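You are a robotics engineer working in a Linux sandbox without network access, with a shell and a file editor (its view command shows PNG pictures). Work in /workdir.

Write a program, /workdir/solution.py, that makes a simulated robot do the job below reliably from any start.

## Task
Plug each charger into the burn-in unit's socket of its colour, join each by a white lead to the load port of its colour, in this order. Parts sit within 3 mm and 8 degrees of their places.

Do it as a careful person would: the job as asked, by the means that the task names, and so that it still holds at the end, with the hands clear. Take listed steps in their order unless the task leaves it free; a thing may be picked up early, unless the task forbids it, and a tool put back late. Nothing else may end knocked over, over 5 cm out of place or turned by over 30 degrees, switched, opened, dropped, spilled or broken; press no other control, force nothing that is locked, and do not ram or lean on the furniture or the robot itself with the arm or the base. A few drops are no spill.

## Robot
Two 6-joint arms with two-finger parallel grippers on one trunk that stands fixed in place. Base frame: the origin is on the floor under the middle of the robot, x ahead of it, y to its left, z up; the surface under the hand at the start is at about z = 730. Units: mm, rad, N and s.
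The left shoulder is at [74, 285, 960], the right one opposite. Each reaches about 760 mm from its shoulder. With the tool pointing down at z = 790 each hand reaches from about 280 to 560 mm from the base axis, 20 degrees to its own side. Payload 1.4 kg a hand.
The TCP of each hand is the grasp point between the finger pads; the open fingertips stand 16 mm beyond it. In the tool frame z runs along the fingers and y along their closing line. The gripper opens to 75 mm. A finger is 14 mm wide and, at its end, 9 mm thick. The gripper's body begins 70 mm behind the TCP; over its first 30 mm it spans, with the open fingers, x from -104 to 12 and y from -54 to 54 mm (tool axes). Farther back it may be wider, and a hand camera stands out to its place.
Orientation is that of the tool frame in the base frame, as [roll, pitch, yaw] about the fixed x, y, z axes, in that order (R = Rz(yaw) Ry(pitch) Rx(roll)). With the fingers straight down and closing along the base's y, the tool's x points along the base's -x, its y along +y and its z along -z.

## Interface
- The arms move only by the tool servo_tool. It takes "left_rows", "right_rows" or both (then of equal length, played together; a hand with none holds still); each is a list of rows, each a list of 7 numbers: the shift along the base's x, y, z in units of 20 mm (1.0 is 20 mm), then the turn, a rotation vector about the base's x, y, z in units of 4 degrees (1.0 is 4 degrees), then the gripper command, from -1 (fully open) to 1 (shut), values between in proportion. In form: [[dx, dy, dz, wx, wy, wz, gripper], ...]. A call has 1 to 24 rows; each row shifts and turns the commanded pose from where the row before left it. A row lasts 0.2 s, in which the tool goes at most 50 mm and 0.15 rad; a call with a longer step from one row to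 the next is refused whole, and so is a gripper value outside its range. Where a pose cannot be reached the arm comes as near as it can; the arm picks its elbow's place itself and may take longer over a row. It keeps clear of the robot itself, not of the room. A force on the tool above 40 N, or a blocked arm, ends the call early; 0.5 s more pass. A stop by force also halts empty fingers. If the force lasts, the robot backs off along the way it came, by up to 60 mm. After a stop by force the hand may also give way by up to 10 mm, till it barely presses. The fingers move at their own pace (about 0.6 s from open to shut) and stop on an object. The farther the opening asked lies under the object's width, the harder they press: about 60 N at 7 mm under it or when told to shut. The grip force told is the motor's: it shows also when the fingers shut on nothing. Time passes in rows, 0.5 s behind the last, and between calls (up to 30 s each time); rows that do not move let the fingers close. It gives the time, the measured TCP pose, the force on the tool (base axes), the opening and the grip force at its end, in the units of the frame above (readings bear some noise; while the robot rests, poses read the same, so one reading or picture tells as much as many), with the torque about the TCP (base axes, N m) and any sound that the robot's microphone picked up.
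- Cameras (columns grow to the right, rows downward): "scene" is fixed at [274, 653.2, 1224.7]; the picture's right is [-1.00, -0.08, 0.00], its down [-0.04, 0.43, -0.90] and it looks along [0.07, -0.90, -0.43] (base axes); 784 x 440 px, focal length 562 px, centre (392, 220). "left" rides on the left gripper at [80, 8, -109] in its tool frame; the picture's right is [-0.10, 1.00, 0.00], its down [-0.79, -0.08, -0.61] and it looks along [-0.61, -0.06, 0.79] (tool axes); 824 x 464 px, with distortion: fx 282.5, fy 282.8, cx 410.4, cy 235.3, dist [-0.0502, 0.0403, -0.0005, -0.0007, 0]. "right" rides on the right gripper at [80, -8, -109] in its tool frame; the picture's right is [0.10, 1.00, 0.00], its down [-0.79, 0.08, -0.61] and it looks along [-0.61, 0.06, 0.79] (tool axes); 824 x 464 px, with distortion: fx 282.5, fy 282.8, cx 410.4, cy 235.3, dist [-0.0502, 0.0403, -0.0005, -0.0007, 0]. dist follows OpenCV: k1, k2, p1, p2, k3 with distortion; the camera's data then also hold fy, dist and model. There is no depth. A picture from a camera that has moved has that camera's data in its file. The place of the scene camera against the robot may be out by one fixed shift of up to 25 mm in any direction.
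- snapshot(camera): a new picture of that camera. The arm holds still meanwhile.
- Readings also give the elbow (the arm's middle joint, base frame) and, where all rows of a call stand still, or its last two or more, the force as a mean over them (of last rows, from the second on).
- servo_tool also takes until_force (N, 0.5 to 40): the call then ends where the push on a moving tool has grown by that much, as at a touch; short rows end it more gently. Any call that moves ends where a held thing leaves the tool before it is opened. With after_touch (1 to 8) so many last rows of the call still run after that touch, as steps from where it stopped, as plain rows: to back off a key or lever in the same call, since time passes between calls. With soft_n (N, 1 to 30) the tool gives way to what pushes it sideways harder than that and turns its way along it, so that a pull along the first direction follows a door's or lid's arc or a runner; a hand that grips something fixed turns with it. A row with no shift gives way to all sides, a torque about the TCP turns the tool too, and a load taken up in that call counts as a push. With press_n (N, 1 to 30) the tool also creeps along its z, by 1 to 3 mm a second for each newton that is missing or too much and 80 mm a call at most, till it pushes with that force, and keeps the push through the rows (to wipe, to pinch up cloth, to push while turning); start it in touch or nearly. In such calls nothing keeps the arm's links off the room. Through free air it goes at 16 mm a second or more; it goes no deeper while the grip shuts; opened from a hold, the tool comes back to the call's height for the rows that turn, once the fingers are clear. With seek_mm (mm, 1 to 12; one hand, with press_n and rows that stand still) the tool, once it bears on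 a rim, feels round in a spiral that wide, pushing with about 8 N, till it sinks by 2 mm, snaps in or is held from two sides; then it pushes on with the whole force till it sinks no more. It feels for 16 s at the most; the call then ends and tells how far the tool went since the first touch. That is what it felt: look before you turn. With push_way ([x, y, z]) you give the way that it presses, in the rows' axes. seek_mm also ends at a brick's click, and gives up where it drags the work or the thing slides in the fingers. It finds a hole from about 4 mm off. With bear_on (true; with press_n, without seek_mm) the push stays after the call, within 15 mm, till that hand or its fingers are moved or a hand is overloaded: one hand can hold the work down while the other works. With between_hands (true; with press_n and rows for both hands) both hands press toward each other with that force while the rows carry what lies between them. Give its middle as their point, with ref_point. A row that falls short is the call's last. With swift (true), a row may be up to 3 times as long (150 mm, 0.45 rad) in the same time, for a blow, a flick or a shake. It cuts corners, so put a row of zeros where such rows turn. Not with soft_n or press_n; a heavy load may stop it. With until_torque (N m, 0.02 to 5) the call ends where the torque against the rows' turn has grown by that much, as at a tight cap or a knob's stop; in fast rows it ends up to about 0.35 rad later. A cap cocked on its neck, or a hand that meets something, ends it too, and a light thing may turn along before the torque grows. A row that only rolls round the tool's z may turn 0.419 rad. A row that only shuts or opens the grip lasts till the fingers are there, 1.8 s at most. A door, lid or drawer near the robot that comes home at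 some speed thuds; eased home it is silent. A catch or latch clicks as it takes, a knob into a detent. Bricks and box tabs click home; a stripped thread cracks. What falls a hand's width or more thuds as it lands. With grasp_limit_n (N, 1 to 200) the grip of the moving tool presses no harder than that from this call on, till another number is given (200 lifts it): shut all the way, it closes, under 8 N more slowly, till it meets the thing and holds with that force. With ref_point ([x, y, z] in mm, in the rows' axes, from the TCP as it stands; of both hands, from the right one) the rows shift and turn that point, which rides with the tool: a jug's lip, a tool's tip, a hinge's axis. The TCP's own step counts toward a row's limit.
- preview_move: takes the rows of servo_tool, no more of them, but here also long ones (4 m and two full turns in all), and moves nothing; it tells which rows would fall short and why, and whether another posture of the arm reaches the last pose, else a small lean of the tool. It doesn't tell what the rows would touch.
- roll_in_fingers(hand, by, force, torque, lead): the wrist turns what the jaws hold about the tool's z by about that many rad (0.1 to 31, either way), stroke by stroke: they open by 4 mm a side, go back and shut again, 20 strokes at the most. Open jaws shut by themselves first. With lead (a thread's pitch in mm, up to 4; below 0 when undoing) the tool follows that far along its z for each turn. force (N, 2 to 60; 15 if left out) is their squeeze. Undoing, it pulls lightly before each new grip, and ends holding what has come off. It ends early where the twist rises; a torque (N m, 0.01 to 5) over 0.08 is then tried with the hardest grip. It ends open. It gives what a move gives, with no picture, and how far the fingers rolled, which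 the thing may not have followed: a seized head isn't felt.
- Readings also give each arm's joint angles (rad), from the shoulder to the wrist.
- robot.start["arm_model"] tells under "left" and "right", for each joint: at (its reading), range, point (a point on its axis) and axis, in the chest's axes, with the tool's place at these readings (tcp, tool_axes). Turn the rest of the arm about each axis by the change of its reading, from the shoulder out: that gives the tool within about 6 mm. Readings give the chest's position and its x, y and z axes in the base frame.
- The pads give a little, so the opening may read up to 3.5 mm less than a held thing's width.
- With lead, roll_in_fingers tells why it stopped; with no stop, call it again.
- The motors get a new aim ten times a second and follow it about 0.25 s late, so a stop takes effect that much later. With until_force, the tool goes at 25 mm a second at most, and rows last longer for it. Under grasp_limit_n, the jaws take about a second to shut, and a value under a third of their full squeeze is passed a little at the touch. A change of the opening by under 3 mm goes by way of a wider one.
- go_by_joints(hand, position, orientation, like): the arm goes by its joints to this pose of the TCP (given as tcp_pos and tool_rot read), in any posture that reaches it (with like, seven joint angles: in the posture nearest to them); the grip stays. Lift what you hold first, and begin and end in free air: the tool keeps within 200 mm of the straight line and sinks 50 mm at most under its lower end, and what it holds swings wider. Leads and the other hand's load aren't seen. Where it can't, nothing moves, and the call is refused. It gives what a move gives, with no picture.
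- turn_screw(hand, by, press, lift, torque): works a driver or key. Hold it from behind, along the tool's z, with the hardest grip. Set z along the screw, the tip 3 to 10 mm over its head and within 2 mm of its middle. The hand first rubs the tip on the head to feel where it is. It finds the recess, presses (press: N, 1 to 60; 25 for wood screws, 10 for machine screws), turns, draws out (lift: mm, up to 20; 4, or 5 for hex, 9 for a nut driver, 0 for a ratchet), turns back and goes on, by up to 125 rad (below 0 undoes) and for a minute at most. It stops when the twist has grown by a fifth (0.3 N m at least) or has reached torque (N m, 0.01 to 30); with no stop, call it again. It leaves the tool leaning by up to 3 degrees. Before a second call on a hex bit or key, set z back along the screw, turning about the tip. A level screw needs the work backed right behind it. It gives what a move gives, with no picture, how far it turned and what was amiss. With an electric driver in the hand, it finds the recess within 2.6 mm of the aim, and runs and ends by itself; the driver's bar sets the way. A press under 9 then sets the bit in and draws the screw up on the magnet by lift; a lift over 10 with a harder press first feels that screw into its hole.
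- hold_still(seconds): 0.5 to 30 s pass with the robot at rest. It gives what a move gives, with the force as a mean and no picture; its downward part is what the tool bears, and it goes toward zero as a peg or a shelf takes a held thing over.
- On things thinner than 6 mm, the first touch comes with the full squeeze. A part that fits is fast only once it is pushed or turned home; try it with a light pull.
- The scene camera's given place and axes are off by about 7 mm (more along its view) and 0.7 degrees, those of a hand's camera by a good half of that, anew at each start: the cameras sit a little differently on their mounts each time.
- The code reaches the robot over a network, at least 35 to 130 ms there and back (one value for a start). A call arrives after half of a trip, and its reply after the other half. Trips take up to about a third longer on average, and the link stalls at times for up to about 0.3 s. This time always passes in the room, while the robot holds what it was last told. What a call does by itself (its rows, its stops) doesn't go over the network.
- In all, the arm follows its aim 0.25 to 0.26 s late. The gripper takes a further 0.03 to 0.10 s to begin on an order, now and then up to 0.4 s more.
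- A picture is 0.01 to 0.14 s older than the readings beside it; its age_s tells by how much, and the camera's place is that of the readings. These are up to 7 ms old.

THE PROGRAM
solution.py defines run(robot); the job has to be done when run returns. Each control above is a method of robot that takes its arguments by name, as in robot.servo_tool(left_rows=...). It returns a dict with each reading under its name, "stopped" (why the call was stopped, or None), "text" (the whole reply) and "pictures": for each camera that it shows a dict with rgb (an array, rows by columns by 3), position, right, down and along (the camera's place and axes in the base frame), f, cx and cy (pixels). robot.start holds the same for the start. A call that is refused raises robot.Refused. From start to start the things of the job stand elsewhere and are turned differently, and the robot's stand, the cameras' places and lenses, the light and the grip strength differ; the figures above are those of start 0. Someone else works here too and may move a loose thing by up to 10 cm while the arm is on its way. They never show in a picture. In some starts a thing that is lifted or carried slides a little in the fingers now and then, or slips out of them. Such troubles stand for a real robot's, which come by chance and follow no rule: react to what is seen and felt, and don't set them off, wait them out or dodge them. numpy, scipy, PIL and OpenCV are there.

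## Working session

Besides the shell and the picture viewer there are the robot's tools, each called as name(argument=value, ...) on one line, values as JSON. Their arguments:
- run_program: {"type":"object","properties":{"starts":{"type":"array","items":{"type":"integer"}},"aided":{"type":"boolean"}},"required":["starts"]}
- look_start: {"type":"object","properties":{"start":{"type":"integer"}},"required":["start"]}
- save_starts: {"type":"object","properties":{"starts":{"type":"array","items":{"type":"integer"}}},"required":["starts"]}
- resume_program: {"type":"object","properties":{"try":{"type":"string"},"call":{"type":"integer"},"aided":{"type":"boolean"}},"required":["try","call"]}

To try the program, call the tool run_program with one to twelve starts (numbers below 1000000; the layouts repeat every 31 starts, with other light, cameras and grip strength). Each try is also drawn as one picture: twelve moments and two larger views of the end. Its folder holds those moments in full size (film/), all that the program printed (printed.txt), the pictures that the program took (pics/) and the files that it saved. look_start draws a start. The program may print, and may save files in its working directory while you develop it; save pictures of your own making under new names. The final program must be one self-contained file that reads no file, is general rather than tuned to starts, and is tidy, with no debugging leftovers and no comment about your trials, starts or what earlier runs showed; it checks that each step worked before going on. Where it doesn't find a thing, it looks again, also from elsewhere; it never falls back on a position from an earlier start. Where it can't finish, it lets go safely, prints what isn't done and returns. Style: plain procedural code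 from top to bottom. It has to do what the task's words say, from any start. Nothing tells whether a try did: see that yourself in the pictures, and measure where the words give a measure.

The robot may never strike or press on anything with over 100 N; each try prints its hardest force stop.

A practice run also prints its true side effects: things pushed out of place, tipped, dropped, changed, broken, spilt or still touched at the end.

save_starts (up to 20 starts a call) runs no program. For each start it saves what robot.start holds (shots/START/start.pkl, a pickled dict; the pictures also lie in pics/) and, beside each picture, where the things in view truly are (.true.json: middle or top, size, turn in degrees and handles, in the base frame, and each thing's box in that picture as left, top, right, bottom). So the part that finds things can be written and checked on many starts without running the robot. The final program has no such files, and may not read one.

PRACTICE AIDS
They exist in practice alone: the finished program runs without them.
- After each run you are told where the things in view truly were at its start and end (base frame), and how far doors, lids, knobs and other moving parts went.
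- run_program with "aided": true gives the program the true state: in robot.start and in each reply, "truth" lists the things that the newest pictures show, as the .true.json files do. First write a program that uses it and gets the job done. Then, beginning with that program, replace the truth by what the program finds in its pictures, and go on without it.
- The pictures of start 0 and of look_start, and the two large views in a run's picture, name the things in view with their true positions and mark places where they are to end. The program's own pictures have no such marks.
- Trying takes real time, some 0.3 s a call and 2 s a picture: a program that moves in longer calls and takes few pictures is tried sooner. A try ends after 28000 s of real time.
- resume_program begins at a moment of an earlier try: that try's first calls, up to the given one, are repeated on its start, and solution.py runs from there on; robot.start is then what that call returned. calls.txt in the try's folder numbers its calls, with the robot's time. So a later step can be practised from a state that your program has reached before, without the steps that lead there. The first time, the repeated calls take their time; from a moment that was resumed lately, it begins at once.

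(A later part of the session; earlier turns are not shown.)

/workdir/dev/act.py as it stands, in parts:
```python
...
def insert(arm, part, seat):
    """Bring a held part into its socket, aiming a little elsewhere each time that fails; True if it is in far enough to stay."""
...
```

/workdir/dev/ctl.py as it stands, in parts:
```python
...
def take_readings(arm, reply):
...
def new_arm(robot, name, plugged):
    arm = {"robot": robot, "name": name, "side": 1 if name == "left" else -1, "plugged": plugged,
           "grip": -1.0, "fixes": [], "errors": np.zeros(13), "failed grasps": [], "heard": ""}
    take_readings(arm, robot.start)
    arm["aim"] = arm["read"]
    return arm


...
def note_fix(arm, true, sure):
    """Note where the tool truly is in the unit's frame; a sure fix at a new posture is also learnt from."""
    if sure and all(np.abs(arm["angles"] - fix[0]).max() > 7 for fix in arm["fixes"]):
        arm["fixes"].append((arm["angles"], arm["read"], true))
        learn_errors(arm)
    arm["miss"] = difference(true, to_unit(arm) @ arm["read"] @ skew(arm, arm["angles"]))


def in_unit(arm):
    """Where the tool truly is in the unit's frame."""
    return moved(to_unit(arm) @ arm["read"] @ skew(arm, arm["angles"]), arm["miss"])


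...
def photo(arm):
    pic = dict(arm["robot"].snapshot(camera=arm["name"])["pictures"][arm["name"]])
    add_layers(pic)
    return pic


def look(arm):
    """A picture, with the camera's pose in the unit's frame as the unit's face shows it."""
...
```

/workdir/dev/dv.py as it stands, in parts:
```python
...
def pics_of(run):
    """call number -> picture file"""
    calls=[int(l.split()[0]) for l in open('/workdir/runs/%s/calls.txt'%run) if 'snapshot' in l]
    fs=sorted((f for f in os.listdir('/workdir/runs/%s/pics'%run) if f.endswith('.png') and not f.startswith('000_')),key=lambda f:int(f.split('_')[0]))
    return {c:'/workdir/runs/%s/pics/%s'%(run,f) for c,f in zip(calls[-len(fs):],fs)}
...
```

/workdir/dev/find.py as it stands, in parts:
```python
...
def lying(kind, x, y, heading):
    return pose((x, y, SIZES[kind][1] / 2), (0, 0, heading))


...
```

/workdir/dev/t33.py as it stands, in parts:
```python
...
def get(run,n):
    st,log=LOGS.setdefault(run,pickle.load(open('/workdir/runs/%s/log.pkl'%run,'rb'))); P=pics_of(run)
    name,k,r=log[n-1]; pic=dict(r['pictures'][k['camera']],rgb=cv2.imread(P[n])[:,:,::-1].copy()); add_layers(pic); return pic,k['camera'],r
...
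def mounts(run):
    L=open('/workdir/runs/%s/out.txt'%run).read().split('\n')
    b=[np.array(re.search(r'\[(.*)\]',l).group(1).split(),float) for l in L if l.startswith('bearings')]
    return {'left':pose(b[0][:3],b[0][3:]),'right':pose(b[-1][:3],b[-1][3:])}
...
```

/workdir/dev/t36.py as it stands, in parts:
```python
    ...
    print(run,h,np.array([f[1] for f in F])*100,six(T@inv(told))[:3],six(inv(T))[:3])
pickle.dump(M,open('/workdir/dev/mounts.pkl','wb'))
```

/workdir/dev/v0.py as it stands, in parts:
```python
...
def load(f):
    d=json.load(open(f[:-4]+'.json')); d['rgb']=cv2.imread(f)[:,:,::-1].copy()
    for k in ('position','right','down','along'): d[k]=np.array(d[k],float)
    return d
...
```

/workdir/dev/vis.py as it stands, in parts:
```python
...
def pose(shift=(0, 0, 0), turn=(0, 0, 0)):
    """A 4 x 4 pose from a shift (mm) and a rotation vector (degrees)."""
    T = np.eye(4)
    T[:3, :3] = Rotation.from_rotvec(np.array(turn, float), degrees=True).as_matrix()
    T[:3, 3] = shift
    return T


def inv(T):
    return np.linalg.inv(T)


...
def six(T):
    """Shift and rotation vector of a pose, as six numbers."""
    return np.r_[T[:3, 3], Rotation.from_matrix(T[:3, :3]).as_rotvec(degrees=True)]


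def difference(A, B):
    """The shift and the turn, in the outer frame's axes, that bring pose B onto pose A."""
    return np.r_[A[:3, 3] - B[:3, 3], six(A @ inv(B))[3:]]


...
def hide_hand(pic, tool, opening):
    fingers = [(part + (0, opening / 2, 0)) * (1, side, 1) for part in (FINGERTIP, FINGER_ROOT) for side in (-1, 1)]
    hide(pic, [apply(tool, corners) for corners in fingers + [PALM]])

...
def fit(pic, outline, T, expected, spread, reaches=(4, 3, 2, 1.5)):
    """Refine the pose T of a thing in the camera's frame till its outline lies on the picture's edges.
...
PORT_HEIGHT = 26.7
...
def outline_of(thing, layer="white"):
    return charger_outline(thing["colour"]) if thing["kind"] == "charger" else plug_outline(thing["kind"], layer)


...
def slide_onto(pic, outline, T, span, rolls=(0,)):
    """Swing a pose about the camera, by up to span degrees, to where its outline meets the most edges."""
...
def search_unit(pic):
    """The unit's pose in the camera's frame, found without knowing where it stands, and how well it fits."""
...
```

```bash
cd /workdir && kill 2179; grep -n "def wound_up" -A14 dev/old/ctl17.py; grep -n "def chain" -A14 dev/old/ctl17.py; cat dev/replay.py dev/t33.py dev/dv.py dev/pv.py dev/ev.py; ls runs | tail -15
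```

```text
151:def wound_up(arm, force, tip):
152-    """How far the command must lead the tool, in tool axes, for its soft joints to push with a force at a tip."""
153-    tool, axes, points = chain(arm, arm["angles"])
154-    torques = np.cross(axes, apply(tool, tip) - points) @ force
155-    torques[2] = 0
156-    return inv(tool) @ chain(arm, arm["angles"] + torques / STIFFNESS)[0]
157-
158-# ---------------------------------------------------------------- looking
159-
160-def photo(arm):
161-    pic = dict(arm["robot"].snapshot(camera=arm["name"])["pictures"][arm["name"]])
162-    add_layers(pic)
163-    return pic
164-
165-
138:def chain(arm, angles):
139-    """The tool's pose at these joint angles, and each joint's axis with a point on it."""
140-    model = arm["robot"].start["arm_model"][arm["name"]]
141-    T, axes, points = np.eye(4), [], []
142-    for angle, at, point, axis in zip(angles, model["at"], model["point"], model["axis"]):
143-        axes.append(T[:3, :3] @ axis)
144-        points.append(apply(T, point))
145-        T = T @ pose(point, np.degrees(angle - at) * np.array(axis)) @ pose(-np.array(point))
146-    tool = pose(model["tcp"])
147-    tool[:3, :3] = np.transpose(model["tool_axes"])
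148-    return T @ tool, np.array(axes), np.array(points)
149-
150-
151-def wound_up(arm, force, tip):
152-    """How far the command must lead the tool, in tool axes, for its soft joints to push with a force at a tip."""
import sys,re; sys.path.insert(0,'/workdir/dev')
exec(open('/workdir/dev/dv.py').read())
np.set_printoptions(precision=1)
class Fake:
    def snapshot(s,camera): return {'pictures':{camera:s.pic}}
def replay(run,hi=99999):
    st,log=pickle.load(open('/workdir/runs/%s/log.pkl'%run,'rb')); P=pics_of(run)
    L=open('/workdir/runs/%s/out.txt'%run).read().split('\n')
    b=[np.array(re.search(r'\[(.*)\]',l).group(1).split(),float) for l in L if l.startswith('bearings')]
    rb=Fake(); rb.start=st; plugged={}; arms={h:new_arm(rb,h,plugged) for h in('left','right')}
    ev={}; n=0; cur=None
    for l in L:
        m=re.match(r'(\d+) ',l); n=int(m.group(1)) if m else n
        if l.startswith('PLUG IN'): cur=(l.split()[2],int(re.search(r'to (-?\d+)',l).group(1)))
        if 'SURVEY' in l: cur=None
        if 'seated?' in l and cur and float(re.search(r' q([\d.]+)',l).group(1))>0.4: ev[n+4]=cur
    for n,(name,k,r) in enumerate(log[:hi],1):
        if n in ev: kind,y=ev[n]; plugged[kind,y]={'kind':kind,'pose':pose((-0.8-44.1*(kind=='wide'),y,PORT_HEIGHT))}
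        if name=='servo_tool': take_readings(arms['left' if 'left_rows' in k else 'right'],r)
        if name=='snapshot':
            arm=arms[k['camera']]; rb.pic=dict(r['pictures'][k['camera']],rgb=cv2.imread(P[n])[:,:,::-1].copy())
            if 'mount' not in arm:
                v=b[arm['name']=='right']; arm['mount']=pose(v[:3],v[3:]); pic=photo(arm); unit,q=search_unit(pic); note_fix(arm,inv(unit)@inv(arm['mount'])); continue
            yield n,arm,r
if __name__=='__main__':
    for run in sys.argv[1:]:
        S=[]; out=[]
        for n,arm,r in replay(run,760):
            pred=in_unit(arm); pic=look(arm); q,d=map(float,pic['note'][1:].split()); S.append(q)
            if q<0.66: out.append('%d:%.2f/%d'%(n,q,d))
        print(run,'pct',np.percentile(S,[5,25,50,90])*100,' '.join(out[:40]),flush=True)
import sys,re
exec(open('/workdir/dev/dv.py').read())
def get(run,n):
    st,log=LOGS.setdefault(run,pickle.load(open('/workdir/runs/%s/log.pkl'%run,'rb'))); P=pics_of(run)
    name,k,r=log[n-1]; pic=dict(r['pictures'][k['camera']],rgb=cv2.imread(P[n])[:,:,::-1].copy()); add_layers(pic); return pic,k['camera'],r
LOGS={}
def mounts(run):
    L=open('/workdir/runs/%s/out.txt'%run).read().split('\n')
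    b=[np.array(re.search(r'\[(.*)\]',l).group(1).split(),float) for l in L if l.startswith('bearings')]
    return {'left':pose(b[0][:3],b[0][3:]),'right':pose(b[-1][:3],b[-1][3:])}
if __name__=='__main__':
    ims=[]
    for run,n,v,op,kind in [('017_start13',265,(-2.2,0,-3.5,0,0.3,0),11.4,'narrow'),('017_start13',493,(0.7,0.1,-3.6,0,-0.1,0),11.6,'narrow'),('017_start13',285,(-2.2,0,-3.5,0,0.3,0),11.4,'narrow'),('017_start19',239,(0.6,0,0.7,0,-0.7,0),11.4,'narrow')]:
        P=pics_of(run); n=min(P,key=lambda k:abs(k-n))
        pic,h,r=get(run,n); M=inv(mounts(run)[h]); T=M@inv(GRASPS[kind])@pose(v[:3],v[3:])
        marks=[project(pic,apply(T,X)) for l,X,N in plug_outline(kind,'white')(pic,T)]+[project(pic,apply(M,X)) for l,X,N in finger_outline(op+1.3)(pic,M)]
        c=project(pic,apply(T,(-12,0,0)))
        ims+=[crop(pic,c,(30,28),8,gamma=0.6,label='%s %d'%(run,n)),crop(pic,c,(30,28),8,marks,gamma=0.6)]
    cv2.imwrite('/workdir/dev/m.png',np.vstack([np.hstack(ims[:4]),np.hstack(ims[4:])]))
import sys,json,pickle,glob
sys.path.insert(0,'/workdir/dev')
exec(open('/workdir/dev/vis.py').read()); exec(open('/workdir/dev/find.py').read()); exec(open('/workdir/dev/ctl.py').read()); exec(open('/workdir/dev/act.py').read()); P_=print
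from montage import montage
np.set_printoptions(precision=2, suppress=True, linewidth=200)
def load(f):
    d=json.load(open(f[:-4]+'.json')); d['rgb']=cv2.imread(f)[:,:,::-1].copy()
    for k in ('position','right','down','along'): d[k]=np.array(d[k],float)
    add_layers(d); return d
def overlay(pic,items,s=6,pad=14,size=None,gamma=0.8):
    P=[project(pic,apply(T,X)) for T,X in items]
    A=np.vstack(P); A=A[in_picture(pic,A,0)]
    lo=np.maximum(A.min(0)-pad,0).astype(int); hi=(A.max(0)+pad).astype(int)
    im=pic['rgb'][lo[1]:hi[1],lo[0]:hi[0],::-1]
    if size: s=min(size[0]/im.shape[1],size[1]/im.shape[0])
    im=cv2.resize((255*(im/255.)**gamma).astype('u1'),None,fx=s,fy=s,interpolation=cv2.INTER_CUBIC)
    for k,p in enumerate(P):
        for u in p: cv2.circle(im,tuple((((u-lo+0.5)*s-0.5)*16).astype(int).tolist()),16,[(0,0,255),(255,255,0),(0,255,0),(255,0,255)][k%4],-1,cv2.LINE_AA,4)
    return im[::-1,::-1].copy()
import os
def pics_of(run):
    """call number -> picture file"""
    calls=[int(l.split()[0]) for l in open('/workdir/runs/%s/calls.txt'%run) if 'snapshot' in l]
    fs=sorted((f for f in os.listdir('/workdir/runs/%s/pics'%run) if f.endswith('.png') and not f.startswith('000_')),key=lambda f:int(f.split('_')[0]))
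    return {c:'/workdir/runs/%s/pics/%s'%(run,f) for c,f in zip(calls[-len(fs):],fs)}
def crop(pic,c,half=(40,35),s=5,marks=(),label='',gamma=0.75):
    c=np.round(c).astype(int); lo=c-half
    M=np.float32([[s,0,(0.5-lo[0])*s-0.5],[0,s,(0.5-lo[1])*s-0.5]])
    im=cv2.warpAffine((255*(pic['rgb'][:,:,::-1]/255.)**gamma).astype('u1'),M,(2*half[0]*s,2*half[1]*s),flags=cv2.INTER_CUBIC)
    for k,p in enumerate(marks):
        for u in p: cv2.circle(im,tuple((((u-lo+0.5)*s-0.5)*16).astype(int).tolist()),18,[(0,0,255),(255,255,0),(0,255,0),(255,0,255)][k%4],-1,cv2.LINE_AA,4)
    im=im[::-1,::-1].copy(); cv2.putText(im,label,(4,14),0,0.5,(0,255,255),1); return im
def table_of(run,n):
    T=pickle.load(open('/workdir/runs/%s/table%02d.pkl'%(run,n),'rb'))
    for p in T['pics']:
        c=p['clear']; add_layers(p); p['clear']=c
    T['clutter']=np.float32(T['clutter'])
    return T
import sys; sys.path.insert(0,'/workdir/dev')
exec(open('/workdir/dev/dv.py').read())
# usage: pv.py mode cols run:call,call ...   mode: full | hand
mode,cols=sys.argv[1],int(sys.argv[2]); ims=[]
for a in sys.argv[3:]:
    run,calls=a.split(':'); P=pics_of(run)
    for c in calls.split(','):
        c=int(c); c=min(P,key=lambda k:abs(k-c)); im=cv2.imread(P[c])
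        im=(255*(im/255.)**0.75).astype('u1')
        if mode=='hand': im=cv2.resize(im[110:330,290:530],None,fx=2,fy=2,interpolation=cv2.INTER_CUBIC)
        if mode=='zoom': im=cv2.resize(im[160:290,340:480],None,fx=3.4,fy=3.4,interpolation=cv2.INTER_CUBIC)
        im=im[::-1,::-1].copy(); cv2.putText(im,'%s:%d'%(run[4:],c),(4,14),0,0.5,(0,255,255),1); ims.append(im)
while len(ims)%cols: ims.append(ims[0]*0)
cv2.imwrite('/workdir/dev/m.png',np.vstack([np.hstack(ims[k:k+cols]) for k in range(0,len(ims),cols)]))
import sys,re
def summarize(run,lo=0,hi=99999):
    cur=None; out=[]; n=0
    for l in open('/workdir/runs/%s/out.txt'%run):
        l=l.rstrip(); m=re.match(r'(\d+) ',l)
        if m: n=int(m.group(1))
        if not lo<=n<=hi: continue
        if l.startswith(('PLUG IN','SET ASIDE')):
            l=re.sub(r'\s+',' ',l); l=re.sub(r'\.\d+','',l).replace('overlap','ov').replace('attempt','at').replace('None ','').replace('PLUG IN','P').replace('SET ASIDE','  S')
            out.append('%d %s :'%(n,l))
        elif not out: continue
        elif ' pick U' in l:
            u=float(re.search(r'U([\d.]+)',l).group(1)); q=float(re.search(r' q([\d.]+)',l).group(1)); out[-1]+='u' if u<0.46 else ('x' if q<0.46 else '.')
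        elif 'gripped' in l: out[-1]+=' G%s'%l.split()[1]
        elif 'in hand' in l:
            v=re.search(r'-> \[(.*?)\]',l).group(1).split(); out[-1]+=' H%s(%s,%s,%s)'%(re.search(r' q([\d.]+)',l).group(1)[1:],v[0],v[2],v[4])
        elif '  tip U' in l:
            v=re.search(r'\[(.*?)\]',l).group(1).split(); out[-1]+=' %d'%round(float(v[0]))+('s' if 'snap' in l and float(v[0])>-1 else '')+('u' if float(re.search(r'U([\d.]+)',l).group(1))<0.46 else '')
        elif 'passed its limit' in l: out[-1]+=' !%sN@%d'%(re.search(r'limit at (\d+)',l).group(1),n)
        elif 'STOP' in l and 'changed by as much' not in l: out[-1]+=' STOP@%d'%n
        elif 'seated?' in l and len(out[-1])<200: out[-1]+=' S'+re.search(r' q([\d.]+)',l).group(1)[1:]
        elif l.startswith(('MISSING','END','Trace','STATE')): out.append(l)
    return out
if __name__=='__main__':
    for r in sys.argv[1:]:
        a=r.split(':'); print('==',r); print('\n'.join(summarize(a[0],*map(int,a[1:]))))
016_start7
016_start8
016_start9
017_start10
017_start12
017_start13
017_start14
017_start15
017_start16
017_start17
017_start18
017_start19
017_start38
017_start4
017_start7
```

```bash
cd /workdir && python -c "
import pickle;m=pickle.load(open('dev/mounts.pkl','rb'));print(type(m),list(m)[:4])"; grep -n -A6 "PLUG IN" runs/017_start19/out.txt | sed -n 1,60p | cut -c1-220; df -h /workdir | tail -1; du -sh runs
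```

```text
<class 'dict'> [('017_start10', 'left'), ('017_start10', 'right'), ('017_start12', 'left'), ('017_start12', 'right')]
7:PLUG IN charger yellow [-49.   20.6  -3.9] to 208 left overlap 0 attempt 0
8-14  pick U0.99 5.7 q0.97 [-49.5  19.7  10.1  -4.9] off [ 1.4 -0.3 64.1  0.5  1.1  0.6] F [-0.5 -1.   0.4] ye[507, -91, 740] y-5.0 t90
9-16  pick U0.96 0.6 q0.90 [-49.5  19.2   9.5  -5.6] off [-0.1  1.7 24.4  0.  -0.2  1.4] F [ 0.6 -0.5  1.9] ye[507, -91, 740] y-5.0 t90
10-17    STOP left stopped in row 19 (left hand): the force on the tool changed by as much as was asked; the commanded pose now lies on the row's line, as far along as the tool got [-1.6  1.9  3.7]
11-18  pick U0.88 0.9 q0.66 [-49.5  19.3   9.6  -5.5] off [ 1.5  0.5  1.6  0.1 -0.2  0.1] F [-1.6  1.9  3.7] ye[507, -91, 740] y-5.0 t90
12-  straddled [-1.5 -0.5 -1.6  0.3]
13-  gripped 37.2
--
26:PLUG IN charger orange [-47.2 154.2 -11.1] to 0 right overlap 0 attempt 0
27-49  pick U0.96 4.8 q0.96 [-48.7 152.2   9.9 -13.1] off [-1.7  1.8 64.7 -1.9  0.4  2.7] F [-1.3 -1.7  1.3] or[508, 43, 740] y-13.0 t90
28-51  pick U0.93 0.3 q0.94 [-48.9 152.3   9.7 -13.1] off [ 0.8  1.2 26.4  0.1  0.1  0.1] F [-0.4  0.2  1.1] or[508, 43, 740] y-13.0 t90
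29-52    STOP right stopped in row 18 (right hand): the force on the tool changed by as much as was asked; the commanded pose now lies on the row's line, as far along as the tool got [-3.5 -2.6  0.7]
30-53  pick U0.87 1.3 q0.79 [-49.2 152.    9.5 -13.7] off [ 2.2  1.2  2.6 -0.1  0.5  0.6] F [-3.5 -2.6  0.7] or[508, 43, 740] y-13.0 t90
31-  straddled [-2.2 -1.2 -2.6  0.2]
32-  gripped 37.1
--
54:PLUG IN charger blue [ -70.2 -226.3  -32. ] to 104 right overlap 0 attempt 0
55-100  pick U0.92 6.7 q0.97 [ -70.6 -226.1    9.5  -32.6] off [-7.3 -0.9 68.5 -1.7  0.2  1.3] F [-1.1 -0.3  0.9] bl[488, -331, 740] y-33.0 t90
56-102  pick U0.87 1.6 q0.93 [ -70.7 -225.5    9.1  -32.4] off [ 1.2 -2.1 25.8 -0.9 -0.  -0.7] F [-1.5  0.8  0.9] bl[488, -331, 740] y-33.0 t90
57-103    STOP right stopped in row 17 (right hand): the force on the tool changed by as much as was asked; the commanded pose now lies on the row's line, as far along as the tool got [-3.7  1.6  5.8]
58-104  pick U0.77 1.0 q0.69 [ -71.1 -225.6    8.7  -32.9] off [2.3 0.8 1.6 0.3 0.3 0. ] F [-3.7  1.6  5.8] bl[488, -331, 740] y-33.0 t90
59-  straddled [-2.3 -0.8 -1.6  0.1]
60-  gripped 37.1
--
72:PLUG IN charger pink [ -57.5 -144.5   -8.4] to -208 right overlap 0 attempt 0
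73-132  pick U0.96 7.8 q0.97 [ -58.5 -143.6   10.2   -7.9] off [-3.9  4.  71.2 -1.6  0.4 -0. ] F [0.4 0.  0.6] pi[499, -254, 740] y-8.0 t90
74-134  pick U0.89 0.9 q0.96 [ -58.8 -143.5   10.    -7.6] off [ 1.5 -3.4 25.6 -0.9 -0.1 -1.3] F [-0.6  1.   1.1] pi[499, -254, 740] y-8.0 t90
75-136  pick U0.91 0.8 q0.96 [ -59.1 -143.6   10.    -7.7] off [ 1.   0.2 24.2  0.5  0.1 -0.2] F [ 0.5 -0.2  0.3] pi[499, -254, 740] y-8.0 t90
76-137    STOP right stopped in row 17 (right hand): the force on the tool changed by as much as was asked; the commanded pose now lies on the row's line, as far along as the tool got [-3.5  1.2  3.9]
77-138  pick U0.84 0.6 q0.79 [ -59.  -143.8    9.8   -8.2] off [-0.3 -0.2  1.1  0.3  0.6  0.4] F [-3.5  1.2  3.9] pi[499, -254, 740] y-8.0 t90
78-  straddled [ 0.3  0.2 -1.1 -0.3]
--
92:PLUG IN charger purple [-47.6 -79.9  -0.2] to -104 right overlap 0 attempt 0
93-168  pick U0.96 7.5 q0.96 [-48.1 -79.1  10.    0.3] off [-5.9  0.2 69.2 -1.4 -0.2 -1. ] F [0.  0.3 0.5] pu[509, -191, 740] y0.0 t90
94-170  pick U0.87 1.1 q0.85 [-48.2 -79.2   9.9   0.1] off [ 1.3 -1.7 25.  -0.5  0.3 -0.5] F [-1.5 -0.2  1.6] pu[509, -191, 740] y0.0 t90
95-171    STOP right stopped in row 16 (right hand): the force on the tool changed by as much as was asked; the commanded pose now lies on the row's line, as far along as the tool got [-3.2  0.5  6.9]
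96-172  pick U0.85 0.8 q0.79 [-48.4 -78.8  10.    0.6] off [ 0.1 -0.7  1.5  0.1  0.4 -0.3] F [-3.2  0.5  6.9] pu[509, -191, 740] y0.0 t90
97-  straddled [-0.1  0.7 -1.5  0.1]
98-  gripped 37.1
--
111:PLUG IN wide None [-115.  -294.6  -28.4] to -208 right overlap 0 attempt 0
112-200  pick U0.83 5.5 q0.94 [-114.9 -294.8    3.3  -27.1] off [-5.  -1.4 66.8 -0.9 -0.2  0. ] F [ 1.6 -0.2  0.8] 
113-202  pick U0.82 2.1 q0.97 [-114.7 -294.9    3.   -27.2] off [ 0.8  0.1 19.4 -0.9 -0.7 -0.3] F [ 0.3 -0.2  1.3] 
114-203    STOP right stopped in row 16 (right hand): the force on the tool changed by as much as was asked; the commanded pose now lies on the row's line, as far along as the tool got [-5.3  1.4  7.7]
115-204  pick U0.80 3.5 q0.59 [-114.3 -294.1    3.7  -27.3] off [ 3.  -0.7  0.7 -0.1  0.3  0.4] F [-5.3  1.4  7.7] 
116-206  pick U0.82 2.8 q0.88 [-114.6 -295.3    3.4  -27.1] off [ 0.3 -0.8 14.2  0.5 -0.8 -0.2] F [ 1.7 -1.2 -1.5] 
117-207    STOP right stopped in row 18 (right hand): the force on the tool changed by as much as was asked; the commanded pose now lies on the row's line, as far along as the tool got [-3.6 -0.9  5.5]
--
130:PLUG IN narrow None [-130.9 -332.9  -54.1] to -256 right overlap 0 attempt 0
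131-230  pick U0.95 12.3 q0.50 [-138.1 -326.6    4.3  -52.2] off [-0.1 -4.1 63.  -0.3 -0.7 -0.6] F [-0.4  0.5  1.3] 
132-232  pick U0.91 4.3 q0.64 [-137.2 -326.9    2.   -52.1] off [ 3.9 -0.6 19.3 -0.7 -3.3 -0.3] F [ 0.5 -0.2  1.1] 
133-234  pick U0.89 1.8 q0.61 [-137.  -327.     1.9  -50.6] off [ 2.9  0.5 16.9 -1.9 -3.  -1.4] F [ 0.  -0.7  1.4] 
134-235    STOP right stopped in row 17 (right hand): the force on the tool changed by as much as was asked; the commanded pose now lies on the row's line, as far along as the tool got [-3.1  1.   3.9]
135-236  pick U0.85 3.0 q0.53 [-136.  -326.3    0.3  -50.9] off [-0.5  0.5 -0.4  0.3  0.7 -0.1] F [-3.1  1.   3.9] 
136-  straddled [ 0.5 -0.5  0.4 -0.7]
--
147:PLUG IN narrow None [-107.2 -266.4   -9.7] to -256 right overlap 0 attempt 1
148-259  pick U0.85 5.9 q0.92 [-107.6 -265.4    4.3  -14.9] off [-10.4  38.9  54.4 -40.2  -4.2   4.8] F [0.2 0.3 1.3] 
149-261  pick U0.79 1.2 q0.84 [-107.9 -265.2    5.1  -15.6] off [ -1.6   8.5  11.  -36.8  -6.6   3.2] F [-0.2  0.4  1.1] 
150-262    STOP right stopped in row 17 (right hand): the force on the tool changed by as much as was asked; the commanded pose now lies on the row's line, as far along as the tool got [-0.9  0.   2.5]
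/dev/vda        252G  6.5G   75G   8% /
4.9G	runs
```

```bash
cd /workdir && cat > dev/replay.py <<'EOF'
import sys,re; sys.path.insert(0,'/workdir/dev')
exec(open('/workdir/dev/dv.py').read())
np.set_printoptions(precision=1)
class Fake:
    def snapshot(s,camera): return {'pictures':{camera:s.pic}}
MOUNTS=pickle.load(open('/workdir/dev/mounts.pkl','rb'))
def replay(run,hi=99999):
    st,log=pickle.load(open('/workdir/runs/%s/log.pkl'%run,'rb')); P=pics_of(run)
    L=open('/workdir/runs/%s/out.txt'%run).read().split('\n')
    b=[np.array(re.search(r'\[(.*)\]',l).group(1).split(),float) for l in L if l.startswith('bearings')]
    rb=Fake(); rb.start=st; plugged={}; arms={h:new_arm(rb,h,plugged) for h in('left','right')}
    ev={}; n=0; cur=None
    for l in L:
        m=re.match(r'(\d+) ',l); n=int(m.group(1)) if m else n
        if l.startswith('PLUG IN'): cur=(l.split()[2],int(re.search(r'to (-?\d+)',l).group(1)))
        if 'SURVEY' in l: cur=None
        if 'seated?' in l and cur and float(re.search(r' q([\d.]+)',l).group(1))>0.4: ev[n+4]=cur
    for n,(name,k,r) in enumerate(log[:hi],1):
        if n in ev: kind,y=ev[n]; plugged[kind,y]={'kind':kind,'pose':pose((-0.8-44.1*(kind=='wide'),y,PORT_HEIGHT))}
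        if name=='servo_tool':
            h='left' if 'left_rows' in k else 'right'; take_readings(arms[h],r); arms[h]['grip']=k[h+'_rows'][-1][6]
        if name=='snapshot':
            arm=arms[k['camera']]; rb.pic=dict(r['pictures'][k['camera']],rgb=cv2.imread(P[n])[:,:,::-1].copy())
            if 'mount' not in arm:
                v=b[arm['name']=='right']; arm['mount']=MOUNTS.get((run,arm['name']),pose(v[:3],v[3:])); pic=photo(arm); unit,q=search_unit(pic); note_fix(arm,inv(unit)@inv(arm['mount']),True); continue
            yield n,arm,r
if __name__=='__main__':
    for run in sys.argv[1:]:
        S=[]; out=[]; R={}
        for n,arm,r in replay(run,700):
            pred=in_unit(arm); pic=look(arm); q,d=map(float,pic['note'][1:].split()); S.append((q,d))
            R[n]=(pic['camera'],q,difference(in_unit(arm),pred),arm['mount'],arm['opening'],len(arm['fixes']),arm['miss'])
            if q<0.6 or d>6: out.append('%d:%.2f/%d'%(n,q,d))
        pickle.dump(R,open('/workdir/dev/cam_%s.pkl'%run,'wb'))
        print(run,'pct',np.percentile(S,[5,25,50,90],axis=0).T*[[100],[1]],' '.join(out[:40]),flush=True)
EOF
python -c "
import pickle;m=pickle.load(open('dev/mounts.pkl','rb'));print(m['017_start10', 'left'])"
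export OMP_NUM_THREADS=1 OPENBLAS_NUM_THREADS=1; (time python dev/replay.py 017_start19 017_start14 > dev/o1.txt 2>&1 &  python dev/replay.py 017_start17 017_start13 > dev/o2.txt 2>&1; wait); cat dev/o1.txt dev/o2.txt
```

```text
[[-9.66622409e-02 -7.85398861e-01 -6.11395976e-01  8.22099319e+01]
 [ 9.95317206e-01 -7.61121184e-02 -5.95869483e-02  2.96202605e+00]
 [ 2.64878353e-04 -6.14292743e-01  7.89078168e-01 -1.09591007e+02]
 [ 0.00000000e+00  0.00000000e+00  0.00000000e+00  1.00000000e+00]]
017_start19 pct [[73.  83.  93.  97. ]
 [ 0.7  1.7  3.7  8.1]] 8:0.96/9 40:0.98/6 49:0.96/9 76:0.94/8 97:0.93/7 100:0.93/6 124:0.96/8 160:0.95/7 163:0.95/6 165:0.95/7 168:0.97/6 192:0.98/6 195:0.96/6 197:0.94/7 200:0.82/8 212:0.95/6 225:0.94/7 230:0.93/7 254:0.93/9 256:0.95/9 259:0.87/8 276:0.97/9 280:0.97/6 287:0.93/10 296:0.94/7 303:0.93/8 320:0.96/7 331:0.90/12 348:0.97/10 359:0.91/8 369:0.75/6 376:0.97/9 387:0.91/12 404:0.97/9 406:0.97/6 415:0.93/10 432:0.96/7 443:0.93/8 453:0.79/6 460:0.96/7
017_start14 pct [[82.3 89.  94.  99. ]
 [ 0.5  1.6  2.4  7.3]] 8:0.99/9 60:0.98/6 93:0.99/6 95:0.92/6 126:0.92/7 129:0.98/6 133:0.98/7 137:0.89/7 144:0.95/7 179:0.97/8 181:0.96/7 190:0.95/13 193:0.98/7 204:0.97/10 207:0.97/6 209:0.95/6 253:0.98/7 255:0.95/7 264:0.97/8 279:1.00/6 289:0.94/8 296:0.99/6 298:0.98/21 300:0.88/15 307:0.97/6 358:0.98/9 360:0.96/8 378:0.98/9 380:0.96/7 389:0.97/6 394:0.95/7 402:0.99/8 404:0.95/6 413:0.96/9 418:0.96/7 426:0.97/7 467:0.96/8 472:0.96/6 481:0.96/7 522:0.96/8
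017_start17 pct [[ 85.   92.   97.  100. ]
 [  0.5   1.    1.7   4.2]] 37:0.99/7 103:0.99/6 156:0.99/8 190:0.98/8 246:0.94/6 429:0.96/7 577:0.95/7 640:0.99/8
017_start13 pct [[ 81.   85.   92.  100. ]
 [  0.3   0.8   1.4   3.4]] 44:0.98/10 76:0.98/6 110:0.99/6 166:0.95/8 200:0.99/8 249:0.98/8 285:0.97/10 321:0.97/8 363:0.97/8 437:0.98/8 507:0.98/8 521:0.99/8 535:0.98/8 569:0.93/8 615:0.97/9 629:0.97/9 651:0.98/9 687:0.92/8
real	4m37.266s
user	4m39.392s
sys	0m9.906s
```

```bash
cd /workdir && export OMP_NUM_THREADS=1 OPENBLAS_NUM_THREADS=1; cat > dev/t43.py <<'EOF'
import sys,re
exec(open('/workdir/dev/t33.py').read().split("if __name__")[0])
np.set_printoptions(precision=1)
def picks(run):
    L=open('/workdir/runs/%s/out.txt'%run).read().split('\n'); out=[]; cur=None
    for l in L:
        if l.startswith('PLUG IN'):
            w=l.split(); v=np.array(re.search(r'\[(.*?)\]',l).group(1).split(),float); cur={'kind':w[2],'colour':w[3],'pose':lying(w[2],*v),'looks':[]}; out.append(cur)
        m=re.match(r'(\d+)  pick U',l)
        if m and cur: cur['looks'].append((int(m.group(1)),float(re.search(r' q([\d.]+)',l).group(1)),np.array(re.search(r'\[(.*?)\]',l).group(1).split(),float)))
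    return [o for o in out if o['looks']]
def getpic(run,n,C):
    pic,h,r=get(run,n); cam,q,d,mount,op=C[n][:5]; hide_hand(pic,inv(mount),op); pic['camera']=cam; pic['fixed']=q>0.55; return pic
if __name__=='__main__':
  for run in sys.argv[1:]:
    C=pickle.load(open('/workdir/dev/cam_%s.pkl'%run,'rb'))
    for th in picks(run):
        n=th['looks'][0][0]
        if n not in C or th['kind']=='charger': continue
        pic=getpic(run,n,C); outline=outline_of(th,'off mat'); expected=inv(pic['camera'])@th['pose']
        res=[]
        for start in [slide_onto(pic,outline,expected,5),expected,expected@pose((-8,0,0)),expected@pose((8,0,0))]:
            T,q=fit(pic,outline,start,expected,(15,15,0.7,0.5,0.5,10))
            res.append('%.2f %s'%(q,six(inv(expected)@T)[[0,1,2,5]]))
        print(run[4:],n,th['kind'][:2],' | '.join(res),' old',th['looks'][0][1])
EOF
python dev/t43.py 017_start19 017_start17 017_start14 017_start13
```

```text
start19 200 wi 0.84 [-1.2  0.1 -0.4  1. ] | 0.84 [-1.2  0.1 -0.4  1. ] | 0.52 [-6.6 -0.1 -0.2  0.4] | 0.52 [ 7.8  0.3 -0.   1.3]  old 0.94
start19 230 na 0.97 [-3.2 -1.4 -0.  -1. ] | 0.96 [-3.1 -1.4 -0.  -1. ] | 0.96 [-3.1 -1.4 -0.  -1. ] | 0.59 [ 6.7 -1.5  0.  -1.1]  old 0.5
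start19 259 na 0.22 [ 1.8  1.4 -0.  -4.5] | 0.33 [-1.   0.2 -0.  -1. ] | 0.26 [-6.4  0.3 -0.   0.5] | 0.32 [ 7.7 -0.4  0.  -3.5]  old 0.92
start19 287 na 0.20 [-1.5  0.4  0.  -2.4] | 0.22 [-0.9  0.4 -0.   0.6] | 0.31 [-5.1 -0.8 -0.  -5.5] | 0.25 [7.8 0.7 0.  2.3]  old 0.68
start19 303 na 0.23 [-1.6  1.3 -0.   1.4] | 0.29 [-1.8  0.6  0.   1.5] | 0.26 [-7.7 -0.4 -0.  -0.2] | 0.21 [6.5 0.8 0.  1.7]  old 0.67
start19 331 na 0.37 [-2.3  0.3  0.1 -2. ] | 0.43 [-1.   0.6  0.   1.5] | 0.30 [-8.   0.7  0.1  0.9] | 0.26 [6.8 1.  0.  3.2]  old 0.65
start19 359 na 0.67 [-0.9  4.9  0.2  0.7] | 0.09 [2.8 1.1 0.  0.5] | 0.13 [ -7.   -2.5  -0.  -11. ] | 0.06 [ 6.8  0.6  0.  -0.6]  old 0.64
start19 387 na 0.38 [-2.   3.6 -0.1  0.9] | 0.14 [-0.   0.2  0.   0.1] | 0.13 [-7.2  0.5 -0.   0.3] | 0.08 [ 7.4 -0.7  0.  -1.3]  old 0.54
start19 415 na 0.34 [-1.4  4.3  0.   1.5] | 0.10 [ 1.  -0.4  0.  -1.2] | 0.15 [-8.5  0.2 -0.   0.5] | 0.11 [ 9.  -1.6  0.  -3. ]  old 0.59
start19 443 na 0.43 [ 0.6  2.5  0.  -0. ] | 0.31 [0.4 2.8 0.  2.2] | 0.15 [-8.9 -1.9 -0.  -4. ] | 0.10 [10.4 -1.8  0.  -2.7]  old 0.48
start19 471 na 0.47 [2.5 6.  0.  4.4] | 0.15 [ 3.2  0.2  0.  -1.1] | 0.14 [-9.  -0.4 -0.  -1.2] | 0.15 [ 3.3 -0.4  0.  -2. ]  old 0.49
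start19 499 wi 0.83 [-1.3  0.3 -0.5 -0.5] | 0.82 [-1.3  0.3 -0.5 -0.5] | 0.49 [-6.7  0.3 -0.3 -0.4] | 0.49 [ 7.7  0.3 -0.1 -0.3]  old 0.97
start19 525 na 0.88 [-1.7 -1.7  0.2  0.4] | 0.90 [-1.6 -1.7  0.2  0.4] | 0.50 [-6.4 -1.9  0.   0.2] | 0.51 [ 8.9 -1.7  0.1 -0.8]  old 0.7
start19 558 na 0.53 [-5.5  4.8 -0.1  0.4] | 0.14 [ 2.1  0.2  0.  -1.8] | 0.09 [-6.1 -0.1 -0.  -5.3] | 0.09 [ 2.3  0.1 -0.  -5.3]  old 0.6
start19 584 na 0.36 [3.1 1.1 0.  0.9] | 0.31 [-0.3  1.3 -0.   2.7] | 0.35 [-6.5 -0.7 -0.  -0.5] | 0.33 [9.9 1.5 0.  1.7]  old 0.44
start19 598 na 0.40 [0.8 2.  0.  1.4] | 0.44 [ 0.8 -1.1  0.  -4.1] | 0.40 [-7.1  0.  -0.  -0.4] | 0.28 [ 8.4 -2.3  0.  -6.7]  old 0.53
start19 626 na 0.90 [-1.8  0.1 -0.2 -0.1] | 0.90 [-1.8  0.1 -0.2 -0.1] | 0.61 [-4.8  0.1 -0.2  0.2] | 0.47 [ 8.6  0.4 -0.1  0.7]  old 0.85
start19 651 na 0.94 [-1.6 -0.7  0.  -0.8] | 0.94 [-1.6 -0.7  0.  -0.8] | 0.58 [-4.2 -0.6 -0.1 -0.3] | 0.48 [ 9.7 -0.4 -0.1  0.4]  old 0.86
start19 677 wi 0.87 [-3.7  0.5 -0.4  0.1] | 0.57 [-0.3  0.5 -0.3 -0.2] | 0.88 [-3.6  0.4 -0.5 -0.1] | 0.48 [ 6.1  0.2 -0.1 -0.7]  old 0.9
start17 198 wi 0.90 [-1.   0.3 -0.1  0. ] | 0.90 [-1.   0.3 -0.1  0. ] | 0.86 [-1.3  0.3 -0.2  0.1] | 0.49 [10.   0.5  0.1  0.5]  old 0.92
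start17 226 na 0.98 [ 2.  -0.2 -0.3  0.2] | 0.98 [ 2.  -0.2 -0.3  0.2] | 0.59 [-2.  -0.1 -0.1  1. ] | 0.97 [ 2.1 -0.1 -0.3  0.3]  old 0.97
start17 254 na 0.97 [-0.8  0.  -0.   0.1] | 0.97 [-0.8  0.  -0.   0.1] | 0.72 [-2.7  0.  -0.1  0.2] | 0.52 [10.2  0.1 -0.  -0.1]  old 0.95
start17 282 wi 0.84 [-0.8 -1.  -0.1  0.2] | 0.85 [-0.8 -1.  -0.1  0.2] | 0.78 [-1.8 -1.  -0.1  0.3] | 0.45 [ 7.7 -0.9 -0.   0.5]  old 0.87
start17 310 wi 0.85 [-0.  -0.5 -0.3 -0. ] | 0.85 [-0.  -0.5 -0.3 -0. ] | 0.78 [-1.  -0.4 -0.5  0.1] | 0.52 [10.4 -0.4 -0.1  0.3]  old 0.9
start17 336 na 0.98 [-0.7 -0.9 -0.1  0.7] | 0.99 [-0.7 -0.9 -0.1  0.7] | 0.62 [-2.5 -0.9 -0.2  1.1] | 0.54 [ 3.5 -0.8 -0.1  0.8]  old 0.98
start17 364 wi 0.86 [ 0.1 -0.5 -0.2  0.6] | 0.86 [ 0.1 -0.5 -0.2  0.6] | 0.76 [-1.  -0.5 -0.2  0.9] | 0.49 [ 3.7 -0.4 -0.1  0.7]  old 0.92
start17 392 na 0.99 [-1.8 -1.  -0.1  1.1] | 0.99 [-1.9 -1.  -0.1  1.1] | 0.64 [-3.5 -1.  -0.1  1.4] | 0.63 [-0.  -0.9 -0.1  1.1]  old 0.55
start17 429 na 0.10 [-10.6   7.1  -0.    4.8] | 0.11 [-0.4  0.6 -0.  -0.5] | 0.04 [-9.  -0.1 -0.  -0.5] | 0.11 [-0.4  0.7 -0.  -0. ]  old 0.26
start17 445 na 0.16 [-8.3 14.4 -0.   2.4] | 0.01 [ 0.1  1.   0.  -0.2] | 0.01 [ 0.1  0.9  0.  -0.2] | 0.07 [ 9.4 -0.5  0.  -0.7]  old 0.21
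start17 478 na 0.79 [-1.6 -1.6 -0.1  2.3] | 0.78 [-1.6 -1.6 -0.1  2.2] | 0.46 [-5.7 -2.  -0.1  0.3] | 0.50 [ 7.2 -1.3 -0.   2.2]  old 0.77
start17 504 na 0.96 [-2.1 -1.9 -0.1 -0.9] | 1.00 [-2.  -1.9 -0.2 -0.9] | 0.65 [-6.  -1.8 -0.2 -0.6] | 0.53 [ 9.  -2.1 -0.  -1. ]  old 0.96
start17 545 na 0.92 [-2.6 -1.1 -0.   1.6] | 0.93 [-2.6 -1.1 -0.1  1.5] | 0.90 [-2.6 -1.1 -0.1  1.6] | 0.53 [ 3.8 -0.8 -0.   1.6]  old 0.95
start17 577 wi 0.84 [-2.1  0.2 -0.1  0.2] | 0.84 [-2.1  0.2 -0.1  0.2] | 0.76 [-3.3  0.2 -0.2  0.4] | 0.47 [ 8.9  0.3 -0.1  0.5]  old 0.89
start17 654 na 0.99 [-0.9 -0.4 -0.1  0.3] | 0.99 [-0.9 -0.4 -0.1  0.3] | 0.62 [-3.7 -0.3 -0.1  0.8] | 0.52 [ 4.  -0.3 -0.1  0.5]  old 1.0
start17 690 wi 0.73 [-1.7 -0.  -0.   0.8] | 0.73 [-1.7 -0.  -0.   0.8] | 0.74 [-2.8 -0.  -0.1  0.9] | 0.46 [ 4.1  0.  -0.   0.8]  old 0.79
start14 561 wi 0.79 [-4.7  0.4 -1.  -1.2] | 0.42 [-3.5  0.3 -0.2 -0.7] | 0.82 [-4.6  0.4 -1.1 -1.1] | 0.31 [ 6.6 -0.  -0.  -1.4]  old 0.85
start14 591 na 0.95 [  3.8 -16.1  -0.   -0.7] | 0.00 [ 0.  0.  0. -0.] | 0.00 [ 0.  0.  0. -0.] | 0.00 [ 0.  0.  0. -0.]  old 0.94
start14 619 wi 0.52 [-12.1   1.4  -0.3   1.3] | 0.26 [ 0.4  1.  -0.  -1. ] | 0.34 [-9.   1.5 -0.1  0.4] | 0.15 [8.6 2.8 0.  3.8]  old 0.64
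start14 649 na 0.63 [-2.7  0.5 -0.2  0.1] | 0.64 [-2.7  0.5 -0.1  0.1] | 0.50 [-5.4  1.1 -0.1  2.7] | 0.41 [ 9.1  1.8 -0.   2.4]  old 0.74
start14 685 na 0.48 [0.5 2.5 0.1 1.4] | 0.13 [-0.4  0.5 -0.   0.9] | 0.44 [-5.   2.3  0.   1.1] | 0.28 [ 3.9 -0.7  0.  -7.3]  old 0.5
start13 208 wi 0.92 [-1.8  0.3 -0.4  0.4] | 0.92 [-1.8  0.3 -0.4  0.4] | 0.92 [-1.9  0.3 -0.6  0.4] | 0.49 [ 9.1  0.6 -0.1  1. ]  old 0.92
start13 257 na 1.00 [ 0.2  0.2 -0.3  1.7] | 1.00 [ 0.2  0.2 -0.3  1.7] | 0.99 [ 0.1  0.2 -0.3  1.7] | 0.59 [ 3.3  0.3 -0.   1.7]  old 1.0
start13 299 na 0.86 [ 2.2 -0.7  0.2 -1.2] | 0.86 [ 2.2 -0.7  0.2 -1.2] | 0.53 [-2.8 -0.7  0.2 -1.6] | 0.85 [ 2.3 -0.7  0.2 -1.2]  old 0.85
start13 341 na 0.89 [ 1.  -0.1 -0.1  0. ] | 0.89 [ 1.  -0.1 -0.1  0. ] | 0.65 [-1.3 -0.1 -0.   0.1] | 0.54 [ 3.6 -0.   0.   0.4]  old 0.85
start13 383 na 0.61 [-0.3 -0.2  0.1 -2.9] | 0.56 [-0.2 -0.2  0.1 -2.8] | 0.58 [-2.3 -0.2  0.1 -2.9] | 0.43 [6.1 0.1 0.  0.5]  old 0.63
start13 415 na 0.98 [-0.  -0.2 -0.1  0.8] | 0.98 [-0.  -0.3 -0.1  0.8] | 0.99 [-0.  -0.3 -0.1  0.8] | 0.64 [ 2.7 -0.2  0.   0.8]  old 0.98
start13 451 wi 0.96 [-0.2 -0.1 -0.3  0.2] | 0.96 [-0.2 -0.1 -0.3  0.2] | 0.88 [-0.6 -0.1 -0.4  0.3] | 0.50 [10.6 -0.3 -0.  -0.2]  old 0.95
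start13 485 na 0.98 [ 0.4 -0.  -0.1 -0.5] | 0.98 [ 0.4 -0.  -0.1 -0.5] | 0.61 [-1.8  0.  -0.1 -0.3] | 0.88 [ 0.7 -0.  -0.1 -0.4]  old 1.0
start13 587 na 0.87 [-0.7 -0.2 -0.1  0.5] | 0.87 [-0.7 -0.2 -0.1  0.5] | 0.88 [-0.7 -0.2 -0.1  0.5] | 0.59 [ 2.7 -0.2 -0.   0.4]  old 0.9
```

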